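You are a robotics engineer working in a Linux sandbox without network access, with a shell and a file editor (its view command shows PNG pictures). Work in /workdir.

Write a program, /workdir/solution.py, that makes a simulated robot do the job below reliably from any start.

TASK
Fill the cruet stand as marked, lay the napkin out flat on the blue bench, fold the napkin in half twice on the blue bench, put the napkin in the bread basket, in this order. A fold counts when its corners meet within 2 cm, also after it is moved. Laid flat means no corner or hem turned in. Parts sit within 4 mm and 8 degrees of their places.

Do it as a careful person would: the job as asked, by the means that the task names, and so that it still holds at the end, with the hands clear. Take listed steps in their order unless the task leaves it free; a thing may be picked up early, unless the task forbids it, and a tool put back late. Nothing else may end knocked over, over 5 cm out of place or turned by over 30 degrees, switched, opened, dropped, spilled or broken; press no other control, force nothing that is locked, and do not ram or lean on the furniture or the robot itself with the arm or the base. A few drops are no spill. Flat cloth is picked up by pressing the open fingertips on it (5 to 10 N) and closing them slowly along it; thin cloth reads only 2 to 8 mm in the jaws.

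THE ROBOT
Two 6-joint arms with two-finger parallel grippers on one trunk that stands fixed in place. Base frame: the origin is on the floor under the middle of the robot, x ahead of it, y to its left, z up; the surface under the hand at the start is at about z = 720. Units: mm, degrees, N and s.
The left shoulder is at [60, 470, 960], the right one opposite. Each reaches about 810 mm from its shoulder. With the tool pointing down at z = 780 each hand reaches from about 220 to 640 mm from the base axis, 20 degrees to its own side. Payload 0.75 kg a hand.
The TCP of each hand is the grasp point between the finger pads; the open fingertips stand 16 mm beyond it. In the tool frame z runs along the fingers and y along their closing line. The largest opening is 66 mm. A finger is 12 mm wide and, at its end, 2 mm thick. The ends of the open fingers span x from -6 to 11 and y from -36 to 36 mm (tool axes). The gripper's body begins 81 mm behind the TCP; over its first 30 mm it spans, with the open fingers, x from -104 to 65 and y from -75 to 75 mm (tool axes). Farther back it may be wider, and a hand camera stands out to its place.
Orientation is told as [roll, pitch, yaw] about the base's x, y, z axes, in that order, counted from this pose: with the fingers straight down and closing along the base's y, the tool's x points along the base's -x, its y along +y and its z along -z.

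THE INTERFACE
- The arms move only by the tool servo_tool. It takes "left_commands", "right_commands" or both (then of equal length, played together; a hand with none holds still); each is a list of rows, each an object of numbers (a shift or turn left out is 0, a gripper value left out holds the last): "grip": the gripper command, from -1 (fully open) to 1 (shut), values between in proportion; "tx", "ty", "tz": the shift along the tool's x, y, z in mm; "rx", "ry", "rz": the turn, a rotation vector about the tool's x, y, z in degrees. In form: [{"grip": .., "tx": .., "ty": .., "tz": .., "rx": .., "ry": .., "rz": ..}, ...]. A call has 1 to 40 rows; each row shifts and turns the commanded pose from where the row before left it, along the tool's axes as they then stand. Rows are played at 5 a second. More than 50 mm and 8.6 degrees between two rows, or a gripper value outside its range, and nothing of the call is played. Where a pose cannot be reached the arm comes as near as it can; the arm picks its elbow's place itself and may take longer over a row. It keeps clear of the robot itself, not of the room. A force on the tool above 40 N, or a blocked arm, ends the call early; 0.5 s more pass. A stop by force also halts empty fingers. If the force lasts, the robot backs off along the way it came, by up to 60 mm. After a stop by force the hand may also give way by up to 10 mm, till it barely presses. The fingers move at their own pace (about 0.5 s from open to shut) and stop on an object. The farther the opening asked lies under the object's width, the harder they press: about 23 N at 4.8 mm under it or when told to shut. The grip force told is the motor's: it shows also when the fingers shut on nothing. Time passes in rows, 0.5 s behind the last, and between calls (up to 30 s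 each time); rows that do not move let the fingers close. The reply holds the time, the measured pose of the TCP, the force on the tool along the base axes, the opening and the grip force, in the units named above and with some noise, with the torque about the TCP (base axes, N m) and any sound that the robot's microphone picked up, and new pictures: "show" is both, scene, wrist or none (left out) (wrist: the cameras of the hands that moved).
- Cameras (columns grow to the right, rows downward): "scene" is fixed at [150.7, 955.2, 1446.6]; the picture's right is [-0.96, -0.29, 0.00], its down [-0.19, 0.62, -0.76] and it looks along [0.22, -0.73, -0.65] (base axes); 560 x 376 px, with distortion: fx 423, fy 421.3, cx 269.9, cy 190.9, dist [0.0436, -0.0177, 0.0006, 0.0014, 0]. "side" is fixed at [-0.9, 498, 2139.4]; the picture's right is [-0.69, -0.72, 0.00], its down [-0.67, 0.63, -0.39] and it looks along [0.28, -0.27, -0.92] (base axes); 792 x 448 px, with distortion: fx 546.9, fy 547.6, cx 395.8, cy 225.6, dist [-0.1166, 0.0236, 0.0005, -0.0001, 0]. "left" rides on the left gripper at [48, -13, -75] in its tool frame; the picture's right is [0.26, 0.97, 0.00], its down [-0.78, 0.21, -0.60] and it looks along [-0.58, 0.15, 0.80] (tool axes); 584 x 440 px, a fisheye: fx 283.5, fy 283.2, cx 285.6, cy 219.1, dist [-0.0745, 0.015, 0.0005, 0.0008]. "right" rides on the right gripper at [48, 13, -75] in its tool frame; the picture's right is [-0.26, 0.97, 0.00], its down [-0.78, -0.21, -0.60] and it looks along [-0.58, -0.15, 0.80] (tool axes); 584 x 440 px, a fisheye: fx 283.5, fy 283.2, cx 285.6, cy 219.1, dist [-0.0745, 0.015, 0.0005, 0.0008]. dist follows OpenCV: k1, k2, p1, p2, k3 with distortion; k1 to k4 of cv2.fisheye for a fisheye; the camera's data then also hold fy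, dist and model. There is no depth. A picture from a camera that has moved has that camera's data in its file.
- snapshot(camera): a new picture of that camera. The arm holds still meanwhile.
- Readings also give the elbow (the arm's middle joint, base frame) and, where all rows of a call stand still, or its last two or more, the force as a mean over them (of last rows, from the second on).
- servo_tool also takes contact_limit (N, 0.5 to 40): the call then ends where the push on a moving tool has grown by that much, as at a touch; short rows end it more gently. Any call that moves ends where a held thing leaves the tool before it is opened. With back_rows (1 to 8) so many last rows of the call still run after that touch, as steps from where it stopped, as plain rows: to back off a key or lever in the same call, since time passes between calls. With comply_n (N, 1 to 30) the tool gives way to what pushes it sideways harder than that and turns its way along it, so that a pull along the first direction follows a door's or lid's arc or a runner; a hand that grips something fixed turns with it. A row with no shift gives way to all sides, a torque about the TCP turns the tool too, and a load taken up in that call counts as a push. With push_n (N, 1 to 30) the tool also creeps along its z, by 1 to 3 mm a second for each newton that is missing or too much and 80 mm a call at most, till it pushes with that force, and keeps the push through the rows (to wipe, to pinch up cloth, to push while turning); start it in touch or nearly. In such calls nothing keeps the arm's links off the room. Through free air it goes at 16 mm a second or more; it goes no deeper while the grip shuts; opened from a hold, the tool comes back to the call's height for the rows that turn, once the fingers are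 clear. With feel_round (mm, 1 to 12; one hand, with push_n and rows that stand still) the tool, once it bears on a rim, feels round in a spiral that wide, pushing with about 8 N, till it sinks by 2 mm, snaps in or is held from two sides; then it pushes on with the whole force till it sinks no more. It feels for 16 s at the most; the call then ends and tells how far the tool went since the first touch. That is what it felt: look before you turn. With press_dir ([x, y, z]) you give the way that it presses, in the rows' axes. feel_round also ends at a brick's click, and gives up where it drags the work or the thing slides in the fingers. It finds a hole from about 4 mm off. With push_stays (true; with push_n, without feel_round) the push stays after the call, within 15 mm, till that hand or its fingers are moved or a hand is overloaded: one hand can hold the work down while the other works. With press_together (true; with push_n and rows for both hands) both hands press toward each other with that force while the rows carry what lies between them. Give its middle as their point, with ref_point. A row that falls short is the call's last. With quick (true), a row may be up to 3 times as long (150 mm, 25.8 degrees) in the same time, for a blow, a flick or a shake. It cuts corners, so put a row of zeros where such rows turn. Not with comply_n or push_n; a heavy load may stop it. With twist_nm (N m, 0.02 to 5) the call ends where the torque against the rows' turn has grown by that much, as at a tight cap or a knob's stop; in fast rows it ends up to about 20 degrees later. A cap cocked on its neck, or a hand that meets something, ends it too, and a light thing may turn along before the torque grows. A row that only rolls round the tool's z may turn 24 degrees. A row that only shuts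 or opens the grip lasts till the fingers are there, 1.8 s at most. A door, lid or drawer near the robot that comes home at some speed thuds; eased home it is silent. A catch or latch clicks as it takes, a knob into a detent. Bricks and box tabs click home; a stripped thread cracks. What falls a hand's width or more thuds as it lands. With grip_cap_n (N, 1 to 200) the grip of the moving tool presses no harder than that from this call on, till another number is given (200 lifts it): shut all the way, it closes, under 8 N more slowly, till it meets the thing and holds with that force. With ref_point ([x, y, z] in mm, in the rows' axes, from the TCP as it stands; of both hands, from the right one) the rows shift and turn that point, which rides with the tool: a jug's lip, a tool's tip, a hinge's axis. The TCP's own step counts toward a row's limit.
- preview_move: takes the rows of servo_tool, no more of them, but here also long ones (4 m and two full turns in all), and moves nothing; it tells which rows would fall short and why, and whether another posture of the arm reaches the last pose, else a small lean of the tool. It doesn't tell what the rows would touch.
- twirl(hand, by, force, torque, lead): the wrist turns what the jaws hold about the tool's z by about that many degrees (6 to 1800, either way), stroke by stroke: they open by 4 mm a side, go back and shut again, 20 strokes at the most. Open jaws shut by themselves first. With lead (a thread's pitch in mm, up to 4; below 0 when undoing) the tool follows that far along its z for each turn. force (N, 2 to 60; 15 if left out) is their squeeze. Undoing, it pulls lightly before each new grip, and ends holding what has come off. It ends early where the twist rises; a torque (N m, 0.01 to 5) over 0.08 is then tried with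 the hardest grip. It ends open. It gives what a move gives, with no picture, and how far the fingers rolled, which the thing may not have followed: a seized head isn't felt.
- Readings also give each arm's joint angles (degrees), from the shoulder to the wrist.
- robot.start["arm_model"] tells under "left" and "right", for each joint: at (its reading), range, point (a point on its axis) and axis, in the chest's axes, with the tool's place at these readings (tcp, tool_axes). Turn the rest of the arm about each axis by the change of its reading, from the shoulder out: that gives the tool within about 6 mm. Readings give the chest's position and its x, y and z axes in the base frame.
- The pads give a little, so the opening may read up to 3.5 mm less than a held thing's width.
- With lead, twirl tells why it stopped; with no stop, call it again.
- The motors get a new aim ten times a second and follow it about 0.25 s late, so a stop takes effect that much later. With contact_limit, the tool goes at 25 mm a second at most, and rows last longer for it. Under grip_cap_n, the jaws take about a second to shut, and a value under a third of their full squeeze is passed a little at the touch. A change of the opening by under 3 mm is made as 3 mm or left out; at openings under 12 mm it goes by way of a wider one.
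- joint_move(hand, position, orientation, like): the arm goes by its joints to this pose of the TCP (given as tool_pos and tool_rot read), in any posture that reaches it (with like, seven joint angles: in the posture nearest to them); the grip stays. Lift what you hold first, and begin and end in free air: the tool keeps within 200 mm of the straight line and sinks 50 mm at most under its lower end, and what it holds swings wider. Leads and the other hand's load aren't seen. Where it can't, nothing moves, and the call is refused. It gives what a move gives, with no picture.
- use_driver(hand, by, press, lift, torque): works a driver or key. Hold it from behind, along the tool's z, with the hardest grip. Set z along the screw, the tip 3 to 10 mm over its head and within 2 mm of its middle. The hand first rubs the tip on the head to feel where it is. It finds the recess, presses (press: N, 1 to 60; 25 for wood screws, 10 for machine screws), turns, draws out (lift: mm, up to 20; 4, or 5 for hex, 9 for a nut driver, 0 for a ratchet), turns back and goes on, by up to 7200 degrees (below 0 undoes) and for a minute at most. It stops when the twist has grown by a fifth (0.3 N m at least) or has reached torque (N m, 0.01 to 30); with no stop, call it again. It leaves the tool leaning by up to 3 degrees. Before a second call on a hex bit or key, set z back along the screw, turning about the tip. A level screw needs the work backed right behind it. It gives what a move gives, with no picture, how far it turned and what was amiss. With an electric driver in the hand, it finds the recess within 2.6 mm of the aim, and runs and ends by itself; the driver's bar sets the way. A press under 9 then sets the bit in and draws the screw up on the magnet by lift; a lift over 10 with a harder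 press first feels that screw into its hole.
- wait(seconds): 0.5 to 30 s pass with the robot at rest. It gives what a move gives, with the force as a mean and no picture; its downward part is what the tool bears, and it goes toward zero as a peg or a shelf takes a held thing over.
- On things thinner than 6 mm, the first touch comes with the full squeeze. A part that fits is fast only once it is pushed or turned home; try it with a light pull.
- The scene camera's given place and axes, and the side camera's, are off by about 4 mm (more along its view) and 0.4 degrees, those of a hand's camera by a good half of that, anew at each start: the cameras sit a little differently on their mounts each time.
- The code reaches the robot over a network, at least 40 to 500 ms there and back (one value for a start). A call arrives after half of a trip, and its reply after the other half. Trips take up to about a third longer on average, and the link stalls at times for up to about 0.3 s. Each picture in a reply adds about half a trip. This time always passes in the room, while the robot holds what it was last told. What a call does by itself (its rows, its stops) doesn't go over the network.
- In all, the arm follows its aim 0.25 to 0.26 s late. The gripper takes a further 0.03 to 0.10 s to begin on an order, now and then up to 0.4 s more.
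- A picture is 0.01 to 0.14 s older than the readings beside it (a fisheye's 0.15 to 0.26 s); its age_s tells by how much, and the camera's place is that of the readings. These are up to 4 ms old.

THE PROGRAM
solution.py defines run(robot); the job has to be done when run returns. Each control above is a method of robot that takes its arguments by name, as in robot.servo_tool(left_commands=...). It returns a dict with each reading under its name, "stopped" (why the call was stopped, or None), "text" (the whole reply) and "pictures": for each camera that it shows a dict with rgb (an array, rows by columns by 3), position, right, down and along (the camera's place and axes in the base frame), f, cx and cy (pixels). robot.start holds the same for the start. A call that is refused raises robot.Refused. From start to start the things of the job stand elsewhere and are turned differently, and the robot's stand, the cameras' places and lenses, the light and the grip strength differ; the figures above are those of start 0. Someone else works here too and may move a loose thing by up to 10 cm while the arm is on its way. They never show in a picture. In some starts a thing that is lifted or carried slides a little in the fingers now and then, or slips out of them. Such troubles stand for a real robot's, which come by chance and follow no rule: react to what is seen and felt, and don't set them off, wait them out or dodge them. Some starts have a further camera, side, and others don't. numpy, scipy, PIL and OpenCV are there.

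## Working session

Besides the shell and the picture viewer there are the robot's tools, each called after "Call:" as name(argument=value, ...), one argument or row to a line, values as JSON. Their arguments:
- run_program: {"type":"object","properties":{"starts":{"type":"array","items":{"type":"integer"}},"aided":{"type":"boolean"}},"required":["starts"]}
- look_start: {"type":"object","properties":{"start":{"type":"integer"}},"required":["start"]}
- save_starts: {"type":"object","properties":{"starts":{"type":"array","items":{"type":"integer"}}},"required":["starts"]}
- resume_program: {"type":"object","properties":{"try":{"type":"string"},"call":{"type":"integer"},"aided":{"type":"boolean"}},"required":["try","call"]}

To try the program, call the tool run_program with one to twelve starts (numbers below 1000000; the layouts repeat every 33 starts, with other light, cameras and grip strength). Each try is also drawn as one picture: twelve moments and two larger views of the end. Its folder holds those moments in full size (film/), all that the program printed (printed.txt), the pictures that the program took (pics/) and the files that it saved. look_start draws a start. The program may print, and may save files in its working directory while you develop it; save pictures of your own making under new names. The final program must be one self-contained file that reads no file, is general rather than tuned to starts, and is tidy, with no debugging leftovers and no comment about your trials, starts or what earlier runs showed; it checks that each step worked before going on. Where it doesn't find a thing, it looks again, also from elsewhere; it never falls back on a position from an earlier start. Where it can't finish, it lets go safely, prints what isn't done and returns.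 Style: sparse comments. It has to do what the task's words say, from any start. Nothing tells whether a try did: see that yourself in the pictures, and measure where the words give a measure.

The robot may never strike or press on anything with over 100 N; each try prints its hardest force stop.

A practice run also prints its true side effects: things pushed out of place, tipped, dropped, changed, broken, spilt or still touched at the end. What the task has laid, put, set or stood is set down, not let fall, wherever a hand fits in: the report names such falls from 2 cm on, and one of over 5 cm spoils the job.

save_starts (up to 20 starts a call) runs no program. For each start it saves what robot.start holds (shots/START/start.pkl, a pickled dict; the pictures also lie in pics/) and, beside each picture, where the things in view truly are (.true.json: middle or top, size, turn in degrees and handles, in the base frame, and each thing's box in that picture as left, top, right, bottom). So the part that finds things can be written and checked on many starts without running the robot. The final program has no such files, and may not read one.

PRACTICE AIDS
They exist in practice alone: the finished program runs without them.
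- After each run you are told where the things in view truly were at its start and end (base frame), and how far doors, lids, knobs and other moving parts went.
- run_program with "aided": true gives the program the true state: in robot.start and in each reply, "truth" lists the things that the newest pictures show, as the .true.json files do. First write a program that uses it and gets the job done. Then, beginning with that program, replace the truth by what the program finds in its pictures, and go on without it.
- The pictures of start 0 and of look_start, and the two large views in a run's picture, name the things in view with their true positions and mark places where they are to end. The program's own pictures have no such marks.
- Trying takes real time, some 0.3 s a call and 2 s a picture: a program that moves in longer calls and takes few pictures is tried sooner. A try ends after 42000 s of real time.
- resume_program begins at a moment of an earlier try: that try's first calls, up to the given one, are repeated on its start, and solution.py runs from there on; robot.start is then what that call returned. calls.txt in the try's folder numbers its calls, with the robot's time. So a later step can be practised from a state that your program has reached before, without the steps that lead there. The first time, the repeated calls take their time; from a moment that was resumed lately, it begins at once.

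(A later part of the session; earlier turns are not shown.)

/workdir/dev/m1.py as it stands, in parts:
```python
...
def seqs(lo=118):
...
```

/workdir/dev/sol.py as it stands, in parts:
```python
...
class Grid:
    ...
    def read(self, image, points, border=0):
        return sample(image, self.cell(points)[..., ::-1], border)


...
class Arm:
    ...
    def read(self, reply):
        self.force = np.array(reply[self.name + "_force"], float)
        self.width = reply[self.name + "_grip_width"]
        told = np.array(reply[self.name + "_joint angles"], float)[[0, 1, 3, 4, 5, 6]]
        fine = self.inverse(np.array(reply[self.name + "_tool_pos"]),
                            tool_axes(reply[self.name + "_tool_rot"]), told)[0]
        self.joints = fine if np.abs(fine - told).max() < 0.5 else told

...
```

```bash
cd /workdir/dev; cat > m2.py <<'E'
from m1 import *
for S in seqs(134):
    out=''
    for s in S:
        if s['tag']!='look': out+=' '+s['tag'].upper()+''.join('!' for x in s['ops'] if x.startswith('mishap'))+'@%d'%s['t']; continue
        o=''
        for x in s['ops']:
            if x.startswith('spread'):
                p=np.array(re.findall(r'\[(-?[\d.]+), (-?[\d.]+)\]',x),float); way=x.split(')]')[1].split()[0]
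                edge=('N' if p[:,0].mean()<420 else 'F') if abs(p[0,1]-p[1,1])>abs(p[0,0]-p[1,0]) else 'S'
                o+=('FLIP' if 'FLIP' in x else 's')+(edge+('+' if way=='1' else '-') if s['a']>.6 else '')
            o+={'trail':'t','unfur':'u','smoot':'m','uncur':'C','lost ':'LOST'}.get(x[:5],'')
        if s['a']>.9:
            why=('b%d'%s['blunt'].max() if s['blunt'].max()>=29 else 'a%.2f'%s['a'] if s['a']<.975 else 'side' if s['sides'].min()<315 else 'gap%d'%s['gaps'].max() if s['gaps'].max()>15 else 'sh%.1f'%s['shear'] if s['shear'] and abs(s['shear'])>=2 else 'ok')
            out+=' [%s]%s'%(why,o)
        else: out+=' %d%s'%(s['a']*100,o)
    if len(S)>4: print(S[0]['run'],S[0]['t'],out,S[-1]['t'])
E
python3 -W ignore m2.py
```

```text
135_start35 396  18t 39s 74sF+ [ok] FOLD1@617 FOLD2@781 TURNED@825 TURNED@865 TURNED!@905 27t 45s 49s [b36]u [ok] FOLD1@1228 FOLD2!@1394 27t 45 1456
135_start38 308  17t 37s 48s [b49]u [ok] FOLD1!@532 48t 33s 52s 53s 48t 35s 56s [sh2.2]u [sh2.1]m [ok] FOLD1!@958 50t 44s [b33]u [b30]FLIPF- 76u 76sF+ [ok] FOLD1!@1240 47t 46s 42s 37t 36s 38 1479
135_start41 309  19t 33s 30s 28t 38s 78sS+ [ok] FOLD1@663 FOLD2@794 TURNED!@832 12t 44s [a0.92]m [ok] FOLD1@1067 FOLD2!@1203 26t 64sS+ 79sS- [ok] FOLD1@1420 FOLD2@1550 TURNED@1589 1589
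135_start44 374  18t 38s 70sF+LOST 63sN+ 64sS- [a0.92]m [b59]u [b63]sF+ [b55]uuu [b32]FLIPS+ 81sF+ 81u 81sN- [a0.92]m [gap18]m [gap17]m [ok] FOLD1!@990 51t 37s 48s 49s 50t 48s 76uu 76sS+ [sh-2.0] FOLD1!@1420 49t 43 1474
135_start46 346  15t 43sLOST 26t 53s [b33]u [b33]FLIPN+ 79u 80sS- 78sF+ 84sS- [ok] FOLD1!@800 49t 41s 52s 60sS+ [b36]uu [b33]FLIPF- 76u 76sF+ [ok] FOLD1!@1189 49t 46s 58s [b36]u [a0.93]m [a0.97]m [sh-2.1]m [sh-2.1]sF+ [b31]u [b31]FLIPF- 76 1514
135_start60 357  26t 43s 88uu 89sN- [ok] FOLD1@590 FOLD2!@735 27t 42sLOST 41s 34s 36t 39s 69uuu 69sF+ [b38]FLIPN+ 82u 83sN- [ok] FOLD1@1325 FOLD2@1462 TURNED@1501 1501
136_start47 352  21t 56s 85sN- [a0.95]m [sh2.2]m [sh2.0]m [ok]sF+ [ok] 87sF+ [ok] 87sF+ [ok] 86sF+ [sh2.1]m [ok] FOLD1@1083 FOLD2!@1198 27t 40s 63sS- 53sLOST 44t 40s 62 1469
136_start48 624  17t 40s 33s 31t 35t 38s 29t 36s 40s 42t 45s 82sS- [b39]u [b38]FLIPN+ 80u 80sN- [ok]sF+ [b68]u [b78]sN- [b52]u [b48]FLIPS+ 79 1502
136_start49 436  18t 32s 73u 73sF+ [a0.96]m [ok] FOLD1!@723 50t 35sLOST 46s 47s 52t 27s 50s [b71]u [b67]sN-LOST 81sS- [a0.92]m [a0.96]m [a0.96]m [gap16]sF+ [b62]u [b44]FLIPN+ 78uu 78sN-LOST 57t 27s 40 1488
136_start51 455  21t 32s 79sF+ [ok]m [ok]sS- [a0.95]u [a0.95]m [ok] FOLD1!@853 49t 63sF+ 86u 87sS- [b30]u [b31]FLIPN+ 78u 78sN- [a0.97]u [sh2.0]sN- [ok] FOLD1@1515 FOLD1!@1605 50 1692
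136_start52 548  21t 36s 40s 46s 38t 30s 28s 74uu 75sS- [b36]u [a0.94]m [a0.96]m [sh2.1]m [ok]sF+ [ok]sN- [ok] FOLD1@1374 FOLD2@1516 TURNED@1566 1566
137_start53 626  23t 45s 75sF+ [sh-2.4]m [sh-2.4]m [sh-2.2]m [ok] FOLD1!@934 48t 27s 47s 53s 52t 37s 47s 67sS- [b48]u [b36]FLIPF- 75 1464
137_start54 416  20t 29s 39s 72uu 72sS+ [b33]u [ok] FOLD1@808 FOLD2!@950 25t 36s 48s 48s 55t 36s 43s 36t 32s 69sF+ [b32]u [a0.93]m [a0.94]m [a0.96]m [b31] 1569
137_start55 669  23t 39s 79u 79sF+ [ok]sN-LOST [b33]u [b31]sS- [ok]sF+ [ok] FOLD1@1161 FOLD2@1307 TURNED!@1349 23t 22t 35 1457
137_start56 406  16t 31s 30s 42s 49s [ok] FOLD1!@730 48t 59s [a0.97]m [ok]sS- [side]m [ok] 89m [ok] 84sN- [ok]sN- [ok]sN- [ok]sN- [ok]sN- [ok]sN- [ok] 1577
137_start57 326  21t 29s 58s [ok]sN- [ok]sN- [ok] FOLD1@688 FOLD2!@803 24t 33s 35sLOST 34s 48s [b32]u [b31]sS- [sh2.6]u [sh2.6]m [sh2.4]m [sh2.1]m [sh2.3]sF+ [ok] FOLD1@1321 FOLD2!@1438 25 1448
137_start58 428  21t 44s 54s [side]m [sh2.2]m [sh2.0] FOLD1@715 FOLD1!@787 48t 38s 61sF- [ok]sF+ [ok] FOLD1@1160 FOLD1@1262 FOLD1@1358 FOLD2@1487 TURNED!@1522 24 1533
147_start59 376  18t 30s 70sN- [side]m [ok] FOLD1@631 FOLD2@750 TURNED!@785 24t 47s 48s 45t 54sLOST 17t 27t 30t 42s [b36]uu [a0.92]m [b29]FLIPS+ 74 1301
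147_start61 483  20t 53t 49s 64sS+ [a0.97]m [a0.97]m [ok]sN- [b38]u [a0.94]m [a0.97]m [ok] FOLD1@994 FOLD1@1082 FOLD2@1256 TURNED@1297 TURNED@1337 TURNED@1376 1376
147_start62 572  16t 26s 56s 65u 65sS-LOST 54s 62t 32s 48s 83sS+ 85sN- [a0.96]u [a0.97]u [a0.96]m [b30]FLIPN+ 82u 82sN- [ok] FOLD1@1425 FOLD2@1567 TURNED@1606 1606
147_start63 564  26t 46s 79sF+ [a0.97]m [sh-2.0]sN- [a0.96]m [a0.97]m [ok]sN- [a0.96]m [ok]sF+ [a0.96]m [ok] FOLD1@1183 FOLD2@1332 TURNED@1373 TURNED@1415 TURNED@1454 1454
147_start64 293  18t 26s 41s [ok] FOLD1@513 FOLD1@577 FOLD1@643 FOLD2@759 TURNED!@793 14t 36s 59s [ok] FOLD1@1051 FOLD2@1164 TURNED@1198 TURNED@1229 TURNED@1259 TURNED@1288 1288
147_start65 398  17t 43s 86sF+ [ok] FOLD1@612 FOLD2@723 TURNED@756 TURNED!@788 13t 34s 40s [a0.95]u [a0.95]m [b44]u [b41]FLIPS+ 81u 81sS- 87u 86sF+ 85u 84sN- 79 1307
148_start67 441  19t 46sLOST 33s 32s 64sF- [sh3.6]m [sh2.8]m [sh2.7]m [sh2.7]sF+ [ok] FOLD1@847 FOLD2@965 TURNED@1003 TURNED@1032 TURNED@1063 TURNED@1093 1093
148_start68 456  18t 39s 75sF+ [ok] FOLD1@661 FOLD1@728 FOLD1@801 FOLD2@914 TURNED@947 TURNED@977 977
148_start69 401  23tLOST 20t 40s [side]m [b37]u [ok] FOLD1@691 FOLD2!@818 25tLOST 25t 38s 78sS- [ok]sF+ [a0.97]m [ok] FOLD1@1226 FOLD2@1353 TURNED@1392 TURNED@1425 TURNED@1461 TURNED!@1495 24t 36s 44s 41t 27s 31s 55s 89u 89sF+ [ok]sF+ [a0.94]m [a0.95]m [ok]sF+ [ok] FOLD1@2260 FOLD2@2394 TURNED@2433 TURNED@2468 TURNED@2504 TURNED@2539 2539
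151_start70 385  18t 25t 42s [gap18]u [b30]FLIPN+ 82sN- [gap16]m [ok]sS- [side]m [gap16]m [gap17]m [gap16]sS- [gap16]m [gap16]m [gap16]m [gap16]sF+ [sh2.6]m [sh2.3]m [ok]sS- [ok]m [ok]sS- [gap16]m [gap16]m [gap16]m [ok]sF+ [ok] FOLD1!@1431 51t 46s 79sF+ [b44]u [gap16]m [sh-2.1]m [gap16]m [sh-2.3]sS- [a0.93]m [a0.94]m [a0.96]m [a0.97]sF+ [ok]sN- [ok]m [b32]u [ok]sF+ [gap18] 2043
151_start71 349  17t 45s 65u 65sF+ [sh3.6]m [sh3.4]m [sh3.0]m [sh3.1]sN- [ok]sF+ [ok] FOLD1@786 FOLD2@934 TURNED@972 972
151_start72 414  27t 38s 77sF+ [sh-2.2]m [ok] FOLD1@675 FOLD2@804 TURNED!!!!!!!!!!!!!!!!!!!!!!@841 841
155_start73 843  21t 49s 71sS- [b67]u [b69]sS-LOST 54t 33sLOST 28s 35sLOST 30s 52s [b33]uu [b33]FLIPN+ 78u 78sF+ 77uu 77sN- [b33]u [b43]FLIPS+LOST 53t 31s 46s 48s 46t 33 2007
155_start74 541  19t 43s 78sF+ [a0.97]m [a0.97]m [ok]C [ok] FOLD1@880 FOLD1@952 FOLD1@1009 FOLD2@1133 TURNED@1177 1177
155_start75 431  23t 38sLOST 27t 35s 51s 76uu 76sS- [b106]sS- [b54]u [b67]sF+ [b34]u [a0.97]m [b31]u [gap25]m [b33]FLIPN+ 77sN- [ok] FOLD1@1139 FOLD2!@1257 25t 37s 45s 45t 34s 38s 40t 33s 48s [a0.97]m [sh-2.2]m [sh-2.8]m [sh-2.4]sN- [sh-2.3]m [sh-2.1]m [sh-2.0]C [sh-2.1]m [ok]sN- [b41]u [b42] 2025
```

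```bash
cd /workdir/dev; cat parts/75_scoop.py
```

```text
# ---------------------------------------------------------------- taking several layers by their faces

SLOPE, FLIP = 38.0, 165.0
ARC = 137.0  # a higher or rounder arc rolls the crease beyond the strip's middle
ARCH, GATHER = 62.0, 17.0
FINGER = 4.0  # how far the fingertips' middle lies from the tool's axis
OVER_RIM = [(35, 85, 45), (-25, 92, 45), (-70, 82, 45), (-110, 62, 45), (-160, 40, 48)]  # before the rim, up, slope


def sloped(arm, tip, way, slope, flip=0, width=0):
    """The pose that slopes down along a heading, rolled about its axis, with its lower fingertip at a point."""
    yaw = way + 90 * arm.side
    axes = tool_axes([arm.side * (slope - 90), 0, yaw]) @ about_z(-arm.side * flip)
    return tipped(tip + width / 2 * axes[:, 1] * np.sign(axes[2, 1]), axes, yaw + arm.side * flip)


def cloth_at(view, points):
    """Which points show cloth, in a patch that holds some bench too."""
    rgb = sample(smooth(view, 0.8), view.project(points))
    red, warm, _ = hues(rgb)
    least = max(np.percentile(warm, 10) + 0.12, -0.05)
    cloth = rgb[..., 0] - rgb[..., 2] > least * (rgb[..., 0] + rgb[..., 2]) + 6
    cloth &= rgb[..., 0] > 0.2 * rgb[cloth].max(initial=0)
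    patches, count = ndimage.label(ndimage.binary_opening(cloth, np.ones((3, 3))))
    if not count:
        raise Mishap("the napkin's hem was not found")
    checks = ndimage.sum(red > 0.12, patches, 1 + np.arange(count))
    return np.isin(patches, 1 + np.flatnonzero(checks >= min(checks.max(), 8)))


class Scoop:
    """An edge that a hand takes from outside; places count from a corner along it, inward and up."""

    def __init__(self, arm, corner, along, middle, gape=40, deep=24):
        self.arm, self.corner, self.along, self.gape, self.deep = arm, corner, unit(along), gape, deep
        across = toward(heading(along) + 90)
        self.inward = across * np.sign(across @ (middle - corner))
        self.axes = np.array([[*self.along, 0], [*self.inward, 0], UP])
        self.grasp = 40.0

    def point(self, *place):
        return at_height(self.corner, BENCH_Z) + np.stack(np.broadcast_arrays(*place), -1) @ self.axes

    def place(self, point):
        return (point - self.point(0, 0, 0)) @ self.axes.T

    def pose(self, inside, height, width=0, flip=0, slope=SLOPE, ahead=0):
        tip = self.point(self.grasp + ahead, inside, height)
        return sloped(self.arm, tip, heading(self.inward), slope, flip, width)

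    def fingertip(self):
        pose = self.arm.pose()
        closing = tool_axes(pose[3:])[:, 1]
        return self.place(tip_of(pose) - self.arm.width / 2 * closing * np.sign(closing[2]))

    def find_corner(self, view, size=36):
        """The place of the cloth's corner."""
        steps = np.arange(size, -20, -0.5)
        score = (cloth_at(view, self.point(steps[:, None], steps, 3)) - 0.5).cumsum(0).cumsum(1)
        print("corner", steps[list(np.unravel_index(score.argmax(), score.shape))])
        return np.minimum(steps[list(np.unravel_index(score.argmax(), score.shape))], (20, 30))

    def follow_corner(self, view):
        self.corner = self.point(*self.find_corner(view), 0)[:2]

    def edge(self, view):
        """The cloth's lower edge, taken to rise upright from where it lies on the bench."""
        points = self.point(np.arange(-20, 112.0)[:, None], np.arange(-15, 24, 0.5), 1)
        cloth = cloth_at(view, points)
        if cloth.any(1).sum() < 50:
            raise Mishap("the napkin's hem was not found")
        seen, eye = self.place(points[np.arange(len(points)), cloth.argmax(1)][cloth.any(1)]), self.place(view.position)
        seen = seen[np.argmin(seen[:10, 1] + 0.5 * seen[:10, 0]):]
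        return eye + (seen - eye) * (np.percentile(seen[:, 1], 20) - eye[1]) / (seen - eye)[:, 1:2]


def mouth(edge):
    """Where a finger finds the most room under an edge, and that room."""
    places = edge[0, 0] + np.arange(75)
    heights = np.interp(places, edge[:, 0], edge[:, 2])
    feet = [np.argmin(heights[:25] + 0.1 * places[:25]), 40 + np.argmin(heights[40:] + 0.1 * places[40:])]
    heights -= np.polyval(np.polyfit(places[feet], heights[feet], 1), places)
    room = ndimage.minimum_filter1d(heights, 11)
    best = 14 + np.argmax((room + 0.5 * ndimage.uniform_filter1d(heights, 11))[14:60])
    return places[best] + 1, room[best]


class Folder:
    def __init__(self, hands):
        self.hands, self.rig, self.survey, self.room = hands, hands.rig, hands.survey, hands.room

    def together(self, scoops, route, speed, width=None, **options):
        grips = None if width is None else {scoop.arm: grip_for(width) for scoop in scoops}
        if self.rig.move({scoop.arm: route(scoop) for scoop in scoops}, speed, grips, **options):
            raise Mishap("the napkin could not be carried")

    def jaws(self, scoops, pose, first, last):
        """Opens or shuts the jaws while the lower finger stays."""
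        widths = np.r_[np.linspace(first, last, int(abs(last - first) / 7) + 2)[1:], last]
        self.rig.play({scoop.arm: [pose(scoop, width) for width in widths] for scoop in scoops},
                      {scoop.arm: [grip_for(width) for width in widths] for scoop in scoops})

    def slide_in(self, scoop, clear=2.0, level_till=6):
        """Feels for the bench beside the cloth and leads the lower finger in just clear of it; returns its height."""
        self.together([scoop], lambda s: [s.pose(-18, 5, s.gape)], 100, scoop.gape)
        self.rig.settle([scoop.arm], 1.5, 3)
        self.together([scoop], lambda s: [s.pose(-18, -4, s.gape)], 20, pressing=True)
        floor, trim = scoop.fingertip()[2], 1.0
        for inside in (-16, -12, -8, -4, *range(0, scoop.deep + 1, 6)):
            height = floor + clear + max(inside - level_till, 0) / 10
            self.rig.move({scoop.arm: [scoop.pose(inside, height + trim, scoop.gape)]}, 40, pressing=True)
            _, reached, up = scoop.fingertip()
            trim += 0.5 * (height - up) + 0.5 * (inside - reached > 2)
            print((scoop.fingertip() - [scoop.grasp, inside, floor]).round(1).tolist(), end=" ")
        self.debug("under", [scoop])
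        return floor

    def clamp(self, scoop, height):
        self.together([scoop], lambda s: [s.pose(s.deep, height, s.gape)], 50)
        self.jaws([scoop], lambda s, width: s.pose(s.deep, height, width), scoop.gape, 0)
        print("clamp", scoop.arm.width, scoop.fingertip())
        self.debug("clamped", [scoop])
        return scoop.arm.width

    def take_hems(self, scoop, aside):
        """Clamps the strip's open corner while the other hand arches the hems; tells whether it has both layers."""
        rig, hands, arm, other = self.rig, self.hands, scoop.arm, self.rig.other(scoop.arm)
        over = lambda *place: sloped(other, scoop.point(48 + aside, *place), heading(-scoop.inward), 52, -90)
        rig.travel({arm: [scoop.pose(-26, 14, scoop.gape)], other: [over(45, 50)]}, 120, {other: grip_for(ARCH)})
        scoop.follow_corner(rig.look(arm))
        rig.travel({arm: [scoop.pose(-30, 6, scoop.gape)], other: [over(28, 14)]}, 90)
        rig.settle([other], 1.5, 3)
        hands.touch_down({other: over(28, 6)}, 10)
        for gather in (GATHER, GATHER + 6, GATHER + 12):
            hands.work_jaws({other: other.goal}, {other: 1.6 * scoop.along}, ARCH - gather)
            self.debug("arched", [scoop])
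            edge = scoop.edge(rig.look(arm))
            place, room = mouth(edge)
            print("mouth", edge[0], place, room)
            if room > 2.5:
                break
        scoop.corner, scoop.grasp = scoop.point(0, min(edge[0, 1], 4), 0)[:2], place + FINGER
        floor = self.slide_in(scoop, 0.5) if room > 2.5 else None
        hands.work_jaws({other: other.goal}, {other: 1.2 * scoop.along}, ARCH)
        scoop.grasp = 36
        place = (-28, 50) if floor is None else (scoop.deep, floor + 3)
        self.together([scoop], lambda s: [s.pose(*place, s.gape, ahead=-3)], 30)
        self.debug("slid", [scoop])
        hands.unload([other])
        rig.travel({other: [over(46, 18), over(95, 75)]}, 100)
        if floor is None:
            return False
        self.clamp(scoop, floor + 3)
        end = scoop.find_corner(rig.look(arm), 45)[0]
        scoop.corner, scoop.grasp = scoop.corner + end * scoop.along, scoop.grasp - end
        self.together([scoop], lambda s: [s.pose(s.deep, 45, ahead=12)], 70)
        if self.has_all(scoop):
            return True
        self.give_back([scoop])
        return False

    def take_crease(self, scoop):
        """Clamps the crease as near to its end as it can be caught."""
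        for scoop.grasp in (24, 40, 60):
            self.together([scoop], lambda s: [s.pose(-16, 80, 0, -45, 46), s.pose(-26, 14, s.gape)], 150, scoop.gape)
            scoop.follow_corner(self.rig.look(scoop.arm))
            if self.clamp(scoop, self.slide_in(scoop) + 3) > 0.6:
                break

    def give_back(self, scoops):
        """Lays lifted edges down where they were."""
        self.together(scoops, lambda s: [s.pose(s.deep, 22, ahead=4), s.pose(s.deep, 9, ahead=-4)], 60)
        self.jaws(scoops, lambda s, width: s.pose(s.deep, 9, width, ahead=-4), 0, 28)
        self.together(scoops, lambda s: [s.pose(-18, 9, 28, ahead=-4), s.pose(-28, 50, 28)], 60)

    def let_go(self, creased, open_):
        """Lowers the turned end and lets its open corner spring off the fingers while it is taut, then its crease."""
        heights = {open_: 12, creased: 22}
        over = lambda s, inside, width=0, up=0: s.pose(inside, heights[s] + up, width, FLIP, SLOPE + 5)
        self.together(heights, lambda s: [over(s, s.deep)], 60, pressing=True)
        print("tips", [(end.fingertip() - [end.grasp, end.deep, heights[end]]).round(1) for end in (creased, open_)])
        open_.deep -= 11
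        self.together([open_], lambda s: [over(s, s.deep)], 40, pressing=True)
        self.debug("laid", heights)
        for scoop, gape in ((open_, 16), (creased, 30)):
            self.jaws([scoop], lambda s, width: over(s, s.deep, width), 0, gape)
            self.together([scoop], lambda s: [over(s, -18, gape), over(s, -28, gape, 55)], 60)
            self.debug("off")

    def withdraw(self, scoops, flip=0):
        self.together(scoops, lambda s: [s.pose(-40, 200, 16, flip * share, ahead=150 - 80 * share - s.grasp)
                                         for share in np.linspace(1, 0, 5)], 200)

    def has_all(self, scoop):
        """Whether no cloth is left lying under a lifted corner."""
        view, points = self.rig.look(scoop.arm), scoop.point(np.arange(0, 21, 2)[:, None], np.arange(4, 25, 2), 2)
        warm = hues(sample(smooth(view, 1), view.project(points)))[1]
        under = np.mean(warm > np.clip(np.percentile(warm, 10) + 0.1, 0, 0.1))
        print("under", under)
        self.debug("lifted", [scoop])
        return under < 0.04 and scoop.arm.width > 0.6

    def tauten(self, held, drawn):
        """Lifts the clamped end and draws it taut; tells whether it held."""
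        for drawn.deep in range(drawn.deep, -40, -7):
            self.together([held, drawn], lambda s: [s.pose(s.deep, 68, ahead=25)], 70, pressing=drawn.deep < 10)
            lag = sum(scoop.fingertip()[1] - scoop.deep for scoop in (held, drawn))
            print("lag", drawn.deep, lag)
            if drawn.deep < 10 and lag > 4:
                break
        drawn.deep += lag + 3
        return lag > 2

    def take_end(self, creased, open_, aside):
        """Lifts the strip's end by both corners; tells whether all its layers came along."""
        rig, arm = self.rig, open_.arm
        above = sloped(creased.arm, open_.point(48, 100, 180), heading(-open_.inward), 52, -90)
        rig.travel({arm: [open_.pose(*place, 0, -45, 46) for place in ((-70, 200), (-24, 65))],
                    creased.arm: [above, raised(above, -60)]}, 220, {arm: grip_for(open_.gape)})
        if not self.take_hems(open_, aside):
            return False
        self.together([open_], lambda s: [s.pose(s.deep, 10, ahead=-2)], 70)
        self.take_crease(creased)
        if self.tauten(open_, creased) and self.has_all(open_) and creased.arm.width > 0.6:
            return True
        self.give_back([creased, open_])
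        return False

    def arc(self, start, end, share):
        """A pose on the way of a corner that is turned over onto another; halfway the hand lies level."""
        ahead, high = (1 - np.cos(np.pi * share)) / 2, np.sin(np.pi * share)
        first, last = start.point(start.grasp, start.deep, 16), end.point(end.grasp + 14, end.deep, 32)
        tip = first + ahead * (last - first) + (ARC - start.grasp) * high ** 2 * UP
        for slope in np.arange(SLOPE + 5 * share - 40 * high ** 2, 50, 2):
            pose = sloped(start.arm, tip, heading(start.inward), slope, FLIP * share)
            if self.room.clearance(start.arm, pose, 0) > 15:
                break
        return pose

    def fold_over(self, napkin, aside):
        """Turns the near end of the strip over onto its far end; returns the open corner that it covered, if any."""
        rig = self.rig
        far_left, near_left, near_right, far_right = napkin.upright
        sides = (rig.left, near_left, far_left, 40, 14), (rig.right, near_right, far_right, 28, 24)
        ends = {Scoop(arm, near, far - near, napkin.middle, *bite): Scoop(arm, far, near - far, napkin.middle)
                for arm, near, far, *bite in sides}
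        creased, open_ = ends
        if not self.take_end(creased, open_, aside):
            self.withdraw(ends)
            return None
        for start, end in ends.items():
            end.grasp, end.deep = start.grasp + 4, start.deep - 8
        span = lambda scoops: np.subtract(*(s.point(s.grasp, s.deep, 0)[:2] for s in scoops)) @ open_.inward
        ends[creased].deep += span(ends.values()) - span(ends)
        print("left", ends[creased].deep)
        self.together(ends, lambda s: [self.arc(s, ends[s], share / 12) for share in range(3, 13)], 110, pressing=True)
        self.debug("over", ends.values())
        for end in ends.values():
            end.corner = end.corner + end.find_corner(rig.look(end.arm))[0] * end.along
        self.let_go(*ends.values())
        self.withdraw(list(ends.values()), FLIP)
        return ends[open_]

    def turn_stack(self, middle, inward):
        """Slides the stack under the open fingertips so that its crease comes to face the basket."""
        hands, arm, basket = self.hands, self.rig.right, self.room.basket
        spin = wrap(basket[2] + 90 - inward)
        holds = [hold for _, hold in hands.holds(arm, middle, inward - 45, 66, tilts=2)]
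        hold = min(holds, key=lambda hold: abs(hold.yaw + spin - 135) - abs(hold.pitch))
        shift = basket[:2] + 355 * toward(basket[2] + 90) - middle
        route = np.array([hold.pose(middle + share * shift, 2, share * spin, (1 - share) * hold.pitch)
                          for share in np.linspace(0, 1, int(abs(spin) / 15) + 2)])
        hands.approach({arm: raised(route[0], 18)}, 66)
        self.rig.settle([arm], 2, 2)
        for pose, after in zip(route, route[1:]):
            self.rig.move({arm: [hands.touch_down({arm: pose}, 7)[arm] + after - pose]}, 40, pressing=True)
        hands.lift_off([arm])

    def face_basket(self, napkin):
        """Turns the stack, whose crease lies near, till that faces the basket."""
        wanted, expected = self.room.basket[2] + 90, 0
        for _ in range(3):
            _, left, right, _ = napkin.upright
            inward = expected + wrap(4 * (heading(left - right) - expected)) / 4
            print("facing", inward)
            if abs(inward - wanted) < 14:
                break
            self.turn_stack(napkin.middle, inward)
            napkin, expected = self.hands.see("turned"), (inward + 2 * wanted) / 3
        return napkin

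    def stow(self, napkin, aside, thickness):
        """Draws the stack by its crease over the rim into the basket; tells whether it got hold of it."""
        arm, basket = self.rig.right, self.room.basket
        _, _, near, far = napkin.upright
        crease = Scoop(arm, near, far - near, napkin.middle)
        rim = Scoop(arm, basket[:2] + BASKET_HALF * toward(basket[2] + 90), toward(basket[2]), napkin.middle)
        crease.grasp, rim.grasp = norm(far - near) / 2 + aside, aside
        self.together([crease], lambda s: [s.pose(-16, height, s.gape) for height in (200, 20)], 160, crease.gape)
        self.slide_in(crease, 0, 16)
        if not thickness < self.clamp(crease, 16) < 5:
            self.give_back([crease])
            self.together([crease], lambda s: [s.pose(-28, 150, 28, slope=80)], 160)
            return False
        route = [crease.pose(crease.deep, 45)] + [rim.pose(*step[:2], slope=step[2]) for step in OVER_RIM]
        self.together([rim], lambda s: route + [s.pose(-186, 24, slope=58)], 70)
        self.debug("laid")  # dev
        self.jaws([rim], lambda s, width: s.pose(-186, 22, width, slope=62), 0, 18)
        self.together([rim], lambda s: [s.pose(*at, 18, slope=72) for at in ((-200, 28), (-210, 45), (-210, 100))], 50)
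        return True

    def see_stowed(self):
        arm, basket = self.rig.right, self.room.basket
        pose = viewpoint(arm, at_height(basket, BASKET_FLOOR), basket[2], 5, 330)
        napkin = Napkin([self.survey.see(arm, pose + [aside, 0, 0, 0, 0, 0]) for aside in (-40, 40)],
                        self.room, BASKET_FLOOR + 6)
        if napkin.area < 0.08 * SIDE ** 2 or not self.room.in_basket(napkin.outline):
            raise Mishap("the napkin is not in the basket")
        self.hands.debug("stowed", napkin)
        return napkin
```

```bash
cd /workdir/runs; for f in 14[7-9]_start*/out.txt 15?_start*/out.txt; do python3 - $f <<'E'
import sys,re
L=open(sys.argv[1]).read().split('\n'); o=''
for i,l in enumerate(L):
    if l.startswith('mouth'): m=re.sub(r'(\.\d)\d+',r'\1',l)
    if 'clamp' in l and L[i+1].startswith('corner') and L[i+2].startswith('under'): o=m+' | '+l[l.index('clamp'):][:10]+L[i+1]+' '+L[i+2][:10]
    if l.startswith('left '): o+=' '+l[:9]
    if l.startswith('covered'): print(sys.argv[1][:11],o,L[i+1][5:])
    if l.startswith('mishap the second'): print(sys.argv[1][:11],o,l)
E
done
```

```text
147_start59 mouth [18.2 -3.5  3.5] 50.1 3.4 | clamped [[corner [ 1.5 20.5] under 0.0 left 3.48  [[15.4, 0.0], [15.4, 9.1], [0.0, 7.6], [9.0, 14.4]] 17.2
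147_start61 mouth [28.6 -0.5 -5.4] 49.6 16.9 | clamped [[corner [ 0.5 20. ] under 0.0 left 7.10  [[14.2, 10.1], [15.2, 11.1], [0.0, 2.1], [0.0, 10.3]] 17.6
147_start62 mouth [23.3 -3.3  0.3] 66.2 10.9 | clamped [[corner [ 8.  15.5] under 0.0 left -3.3  [[17.5, 0.0], [17.5, 0.0], [0.0, 5.9], [2.8, 9.1]] 18.4
147_start63 mouth [21.9 -8.5  6.5] 49.9 5.5 | clamped [[corner [ 8. 17.] under 0.0 left 4.38  [[5.9, 0.8], [7.9, 2.0], [0.0, 6.0], [1.0, 6.9]] 8.8
147_start64 mouth [21.5  1.   2.3] 60.4 5.0 | clamped [[corner [ 5. 16.] under 0.0 left 9.49  [[5.0, 14.1], [5.0, 0.0], [0.0, 14.2], [2.0, 14.2]] 15.0
147_start64 mouth [20.4  1.3  7.9] 73.4 11.8 | clamped [[corner [ 2.5 22. ] under 0.0 left 16.3  [[8.4, 22.0], [9.5, 0.0], [0.0, 3.9], [1.9, 5.7]] 22.1
147_start65 mouth [21.2 -3.   2.9] 40.2 2.5 | clamped [[corner [ 8.5 19. ] under 0.0 left 13.5  [[9.5, 0.0], [9.5, 4.0], [0.0, 3.7], [0.0, 6.6]] 11.6
148_start67 mouth [10.4 -5.5  8.6] 52.4 3.6 | clamp 2.0 corner [ 5.5 24.5] under 0.0 left 15.9  [[14.7, 3.1], [14.7, 9.1], [1.9, 0.0], [3.9, 4.5]] 15.7
148_start68 mouth [15.5 -3.  -0.4] 64.4 12.7 | clamp 2.7 corner [-3.  11.5] under 0.0 left 14.2  [[12.4, 0.0], [12.5, 1.0], [1.2, 7.5], [1.8, 8.2]] 13.5
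148_start69 mouth [19.6 -4.5  4.8] 50.6 5.6 | clamp 2.0 corner [ 5.  23.5] under 0.0 left -0.3  [[1.9, 0.0], [1.9, 11.3], [0.0, 8.6], [0.0, 17.0]] 17.1
148_start69 mouth [18.  -5.   6.4] 50.9 4.5 | clamp 2.6 corner [ 5.  20.5] under 0.0 left 16.4  [[13.8, 0.0], [13.8, 5.0], [0.0, 4.0], [0.0, 7.8]] 15.8
148_start69 mouth [21.8 -3.5  1.5] 51.8 13.4 | clamp 2.0 corner [ 5.5 25.5] under 0.0 left -5.9  [[9.7, 0.0], [9.7, 0.0], [0.0, 4.6], [1.0, 13.6]] 16.2
151_start71 mouth [27.2 -3.5  3. ] 49.2 10.6 | clamped [[corner [ 2. 23.] under 0.0 left 2.37  [[8.8, 3.6], [9.8, 5.6], [0.0, 0.0], [2.3, 2.0]] 11.2
151_start72 mouth [17.6 -5.   7.9] 51.6 5.2 | clamped [[corner [ 5. 26.] under 0.0 left 8.69  [[10.6, 3.5], [12.8, 3.5], [0.0, 1.6], [0.0, 3.6]] 12.9
155_start74 mouth [22.4 -2.5  2.4] 53.4 3.2 | clamp 2.3 corner [ 1.  30.5] under 0.0 left 4.60  [[5.0, 2.0], [7.0, 3.2], [0.0, 1.1], [2.7, 1.9]] 7.3
155_start75 mouth [16.6 -6.  10.8] 45.6 12.5 | clamp 1.9 corner [ 4.  19.5] under 0.0 left 15.2  [[14.4, 9.2], [16.3, 11.1], [0.0, 0.0], [2.4, 9.0]] 19.7
```

```bash
cd /workdir/dev; cat k28.py; for r in 147_start59 147_start61 147_start62 147_start63 147_start64 147_start65 151_start71 151_start72; do echo $r; grep -E "fold2|stowed|RESULT|JUDGE|^sides" -A1 ../runs/$r/out.txt | grep -vE "^--|near|corner \[|seen|mouth" | cut -c1-220 | tail -12; done; diff <(grep -n "end.grasp" parts_148/75_scoop.py) <(grep -n "end.grasp" parts/75_scoop.py)
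```

```text
"""corners through fold 2, ordered N1 N2 F1 F2 (by index), relative to the far pair's mean at fold1"""
import sys,glob,re,ast,numpy as np
for f in sorted(sum((glob.glob('/workdir/runs/%s*/out.txt'%r) for r in sys.argv[1:]),[])):
    near=None; buf=[]
    for l in open(f):
        m=re.search(r'(\d+) (pic\d+ )?(\w+) (\[\[.*?\]\])',l)
        if l.startswith(('tips','left ')): buf.append('        '+re.sub(r'array|\s+',' ',l)[:90])
        if not m or m[3] in('JUDGE','pinched'): continue
        oc=np.array(ast.literal_eval(m[4])); t=m[3]
        if oc.shape!=(4,3): continue
        if t=='fold1': near=np.argsort(oc[:,0]>400,kind='stable'); buf=[f.split('/')[3]+' '+m[2]]
        if near is None: continue
        o=oc[near]; buf.append('%-8s%s  N %s  F %s  NF %s'%(t,' '.join('%4d%5d%3d |'%tuple(p) for p in o),(o[1]-o[0])[:2],(o[3]-o[2])[:2],(o[:2].mean(0)-o[2:].mean(0))[:2].round().astype(int)))
        if t in('fold2','turned','stowed'): print('\n'.join(buf)); buf=[]
        if t=='look': near=None
147_start59
RESULT fold1 12 True the first fold is crooked
JUDGE [[0.0, 0.0], [0.0, 9.1], [9.0, 6.8], [1.7, 0.0]] 11.3
RESULT fold1 12 True the napkin's corners do not meet
RESULT fold1 12 True the strip's layers were not all caught
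 750 pic17 fold2 [[586, -61, 1], [575, -68, 3], [576, -70, 1], [567, -78, 5]] 0.24 top 30 gaps [13, 13, 2, 25, 12, 12]
RESULT fold2 26 True the second fold is crooked
JUDGE [[15.4, 0.0], [15.4, 9.1], [0.0, 7.6], [9.0, 14.4]] 17.2
RESULT fold2 26 False the napkin's corners do not meet
OFF right 769.6 [502.1   0.5 816.9   0.  -30.   42.8] [-6.  -4.2 -6.2  0.1  0.9 -0.1] 20 right joints allow a turn about the tool's z of: [170.0, -180.0]
RESULT turned 33 True the folds came open
mishap the folds came open
147_start61
RESULT turned 17 True the folds came open
[-0.7, 0.5, 0.5] [0.1, -0.3, 1.4] [-0.2, 0.2, 0.3] [0.2, -0.0, 0.4] [-0.2, 0.0, 0.0] [-0.1, -0.2, -0.1] [-0.1, 0.1, 0.2] [0.0, 0.8, 0.2] [-0.2, 0.4, 1.1] 1318 under [[519, 26, 7], [515, 11, 6], [511, 21, 5], [508, 15, 7]
RESULT turned 17 True the folds came open
[-0.0, 0.6, 0.3] [-0.2, 1.6, 2.2] [-0.9, 1.2, -0.1] [-0.1, 0.2, 0.1] [0.9, 0.7, 0.0] [0.5, 0.4, 0.1] [0.9, 0.4, 0.0] [0.9, 0.4, -0.1] [1.1, 0.6, 0.3] 1357 under [[520, 26, 7], [516, 10, 6], [512, 21, 5], [509, 15, 7]] 0.
RESULT turned 17 True the folds came open
[1.7, 0.6, -0.0] [1.3, 1.1, 2.0] [1.8, 0.2, -0.1] [1.9, -0.4, 0.0] [2.4, -0.3, 0.0] [2.6, -1.9, -0.1] [2.5, -0.8, -0.2] [2.5, -1.0, -0.2] [2.6, -0.8, 0.2] 1398 under [[518, 22, 7], [513, 6, 6], [510, 17, 5], [507, 11, 7]
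1426 pic39 stowed [[457, -280, 11], [460, -300, 9], [452, -290, 10], [458, -296, 13]] 0.26 top 27 gaps [20, 11, 12, 16, 6, 8]
RESULT stowed 20 True the folds came open
JUDGE [[2.0, 12.9], [3.0, 13.9], [0.0, 2.1], [0.0, 10.3]] 12.1
RESULT stowed 20 True the napkin's corners do not meet
draw 11.5 [-35.2 116.1]
1496 pic41 stowed [[426, -162, 11], [427, -182, 9], [419, -173, 10], [426, -178, 13]] 0.26 top 24 gaps [20, 13, 12, 16, 5, 9]
147_start62
RESULT fold2 16 True the second fold is crooked
JUDGE [[17.5, 0.0], [17.5, 0.0], [0.0, 5.9], [2.8, 9.1]] 18.4
RESULT fold2 16 False the napkin's corners do not meet
1606 pic32 turned [[502, 24, 1], [490, 31, 8], [503, 30, 4], [501, 23, 2]] 0.24 top 23 gaps [15, 6, 13, 1, 14, 7]
RESULT turned 16 True the folds came open
[-0.6, -0.2, -0.0] [0.3, 1.7, 2.7] [-0.4, 1.6, 0.5] [0.2, 1.3, 0.6] [0.0, 0.7, 0.1] [0.2, 1.3, 0.4] [-0.2, 0.9, -0.1] [0.1, 1.3, 0.7] [-0.0, 1.0, 0.5] 1626 under [[502, 24, 1], [490, 32, 8], [503, 30, 4], [501, 24, 2]] 0
1651 pic35 stowed [[464, -285, 7], [451, -291, 14], [460, -285, 11], [463, -285, 8]] 0.25 top 30 gaps [15, 5, 11, 1, 14, 4]
RESULT stowed 16 True the folds came open
JUDGE [[16.4, 4.3], [16.4, 0.0], [0.0, 5.9], [2.8, 9.1]] 17.4
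RESULT stowed 16 False the napkin's corners do not meet
draw 11.6 [-36.2 116.6]
1718 pic37 stowed [[429, -171, 7], [418, -176, 14], [426, -170, 11], [428, -170, 8]] 0.25 top 28 gaps [14, 5, 11, 1, 13, 3]
147_start63
RESULT turned 22 True the folds came open
[0.3, -0.4, 3.5] [-0.2, -0.5, 2.9] [0.3, -1.1, 1.4] [-0.0, -1.2, 1.4] [1.6, -1.1, 0.3] [1.8, -2.6, -0.1] [2.6, -2.1, 0.2] [0.6, -1.4, 0.9] [0.2, -1.8, 1.6] 1396 under [[484, 40, 14], [496, 39, 1], [498, 27, 3], [490, 25,
RESULT turned 21 True the folds came open
OFF right 1422.8 [ 376.6 -102.5  765.6   52.     0.   -21.5] [ 4.3  2.   9.3  0.4 -0.5  0.4] -38 right joints allow a turn about the tool's z of: [240.0, -100.0]
RESULT turned 21 True the folds came open
[1.2, -0.2, -0.1] [1.3, -0.4, 1.1] [1.3, -0.8, 0.8] [2.0, -0.7, 1.3] [2.0, 0.0, 0.9] [2.6, -0.7, 0.0] [2.9, -1.2, -0.1] [3.6, -0.4, 0.1] [4.1, -1.0, 0.1] 1474 under [[500, 65, 14], [511, 63, 2], [513, 51, 3], [505, 50, 1
1503 pic42 stowed [[439, -275, 22], [444, -269, 12], [448, -273, 10], [443, -276, 7]] 0.26 top 24 gaps [12, 15, 6, 15, 8, 6]
RESULT stowed 16 True the folds came open
JUDGE [[8.0, 1.6], [9.9, 2.7], [0.0, 6.0], [1.0, 6.9]] 10.4
RESULT stowed 16 True the napkin's corners do not meet
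draw 11.4 [-28.9 112. ]
1571 pic44 stowed [[412, -163, 22], [418, -158, 12], [421, -162, 10], [416, -163, 7]] 0.25 top 24 gaps [13, 15, 5, 15, 8, 6]
147_start64
RESULT turned 20 True the folds came open
[-0.2, -1.0, 0.1] [0.7, -1.1, 0.3] [2.3, -1.9, -0.1] [3.0, -2.9, 0.1] [4.0, -3.0, -0.0] [0.8, -1.0, 0.0] [1.7, -2.0, 0.3] [0.6, -1.8, 0.8] [0.9, -1.5, 0.5] 1245 under [[489, 35, 8], [494, 33, 1], [494, 17, 1], [494, 22, 
RESULT turned 19 True the folds came open
[-0.4, 0.3, 0.8] [0.4, 0.3, 1.0] [1.1, -1.2, 0.1] [1.7, -0.0, 0.1] [2.1, -1.3, 0.1] [2.9, -2.7, -0.2] [-0.1, 0.0, 0.4] [0.2, -0.3, 0.1] [0.2, -0.5, 1.0] 1274 under [[490, 35, 10], [494, 34, 1], [495, 18, 3], [494, 23, 1]
RESULT turned 19 True the folds came open
[0.6, -0.6, 0.8] [0.1, -0.1, 0.5] [1.0, 0.1, 0.2] [1.6, -2.2, 0.1] [1.3, 0.6, 0.5] [1.9, -0.6, 0.2] [1.8, -1.3, 0.2] [2.8, -2.1, -0.1] [1.6, -0.3, 1.1] 1305 under [[490, 33, 9], [493, 31, 1], [494, 15, 2], [494, 20, 1]] 
1326 pic60 stowed [[461, -289, 20], [459, -269, 7], [466, -280, 7], [465, -279, 7]] 0.26 top 30 gaps [23, 16, 13, 16, 11, 1]
RESULT stowed 24 True the folds came open
JUDGE [[3.2, 17.0], [4.3, 0.0], [0.0, 3.9], [1.9, 5.7]] 17.0
RESULT stowed 24 True the napkin's corners do not meet
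draw 11.4 [-35.3 113.5]
1366 pic62 stowed [[431, -177, 20], [429, -157, 7], [436, -169, 7], [435, -167, 7]] 0.26 top 29 gaps [23, 16, 13, 16, 11, 2]
147_start65
JUDGE [[9.5, 0.0], [9.5, 4.0], [0.0, 3.7], [0.0, 6.6]] 11.6
RESULT fold2 21 True the napkin's corners do not meet
 756 pic18 turned [[494, 2, 17], [500, -1, 2], [502, -8, 2], [504, -9, 1]] 0.24 top 18 gaps [16, 19, 7, 21, 8, 2]
RESULT turned 22 True the folds came open
[-0.4, 0.4, -0.1] [0.3, 1.3, 1.4] [-0.5, 1.7, -0.1] [-0.4, 0.3, -0.1] [-0.1, 0.2, -0.2] [-0.2, -0.3, -0.2] [0.1, 0.0, -0.1] [-0.2, -0.2, -0.3] [-1.2, 0.1, 1.3]  773 under [[504, 12, 17], [510, 9, 2], [511, 2, 2], [513, 2
RESULT turned 21 True the folds came open
[1.1, 0.3, 0.6] [0.5, -0.3, 1.9] [-0.4, 1.1, 1.6] [-0.8, 0.7, 0.0] [0.0, 0.1, 0.1] [1.1, 0.3, 0.5] [1.1, 0.3, 0.5] [1.5, 1.2, 0.0] [1.4, 1.5, 0.4]  804 under [[505, 13, 17], [510, 9, 2], [512, 2, 2], [513, 2, 1]] 0.23 to
 825 pic23 stowed [[474, -282, 18], [477, -282, 9], [479, -281, 8], [480, -281, 7]] 0.26 top 19 gaps [9, 11, 2, 12, 3, 1]
RESULT stowed 13 True the folds came open
JUDGE [[4.0, 1.3], [4.0, 5.2], [0.0, 3.7], [0.0, 6.6]] 6.7
RESULT stowed 13 True the napkin's corners do not meet
mishap once more
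151_start71
JUDGE [[0.0, 0.0], [1.0, 1.9], [2.3, 2.0], [3.0, 0.0]] 3.0
 934 pic18 fold2 [[569, -82, 6], [572, -80, 5], [572, -79, 1], [569, -75, 8]] 0.26 top 16 gaps [3, 6, 4, 7, 6, 8]
sides [169.3 169.5 169.1 171. ] 0.263613406795225
OFF right 939.7 [ 601.1 -149.7  839.3    0.   -13.5   38.7] [ 1.4  0.3 18.7 -0.1 -0.   0.2] 12 right joints allow a turn about the tool's z of: [180.0, -170.0]
JUDGE [[8.8, 3.6], [9.8, 5.6], [0.0, 0.0], [2.3, 2.0]] 11.2
 972 pic20 turned [[531, -37, 6], [530, -34, 5], [530, -33, 1], [525, -35, 7]] 0.27 top 15 gaps [3, 6, 4, 6, 5, 8]
1015 pic21 stowed [[481, -325, 11], [480, -323, 10], [480, -324, 7], [477, -328, 13]] 0.26 top 22 gaps [2, 4, 3, 5, 6, 7]
sides [167.5 165.5 162.8 166.1] 0.25167584940312215
JUDGE [[4.0, 5.3], [5.0, 7.2], [0.0, 0.0], [2.3, 2.0]] 8.8
draw 2.8 [  -0. -171.]
1058 pic23 stowed [[481, -325, 11], [480, -323, 10], [480, -324, 7], [477, -328, 13]] 0.26 top 22 gaps [2, 4, 3, 5, 6, 7]
151_start72
JUDGE [[0.0, 0.0], [2.2, 0.0], [0.0, 2.0], [0.4, 0.0]] 3.0
 804 pic12 fold2 [[574, -69, 16], [577, -60, 3], [577, -81, 3], [579, -78, 1]] 0.26 top 19 gaps [16, 17, 21, 18, 18, 4]
sides [168.2 167.7 169.2 170.6] 0.2608953168044077
JUDGE [[10.6, 3.5], [12.8, 3.5], [0.0, 1.6], [0.0, 3.6]] 12.9
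 841 pic14 turned [[515, -33, 16], [511, -24, 3], [526, -38, 3], [526, -35, 1]] 0.26 top 17 gaps [16, 17, 20, 18, 18, 3]
1,3c1,3
< 182:        print("tips", [(end.fingertip() - [end.grasp, end.deep, heights[end]]).round(1) for end in (creased, open_)])
< 232:        first, last = start.point(start.grasp, start.deep, 16), end.point(end.grasp + 14, end.deep, 32)
< 252:            end.grasp, end.deep = start.grasp + 4, start.deep - 7
---
> 183:        print("tips", [(end.fingertip() - [end.grasp, end.deep, heights[end]]).round(1) for end in (creased, open_)])
> 234:        first, last = start.point(start.grasp, start.deep, 16), end.point(end.grasp + 14, end.deep, 32)
> 254:            end.grasp, end.deep = start.grasp + 4, start.deep - 8
```

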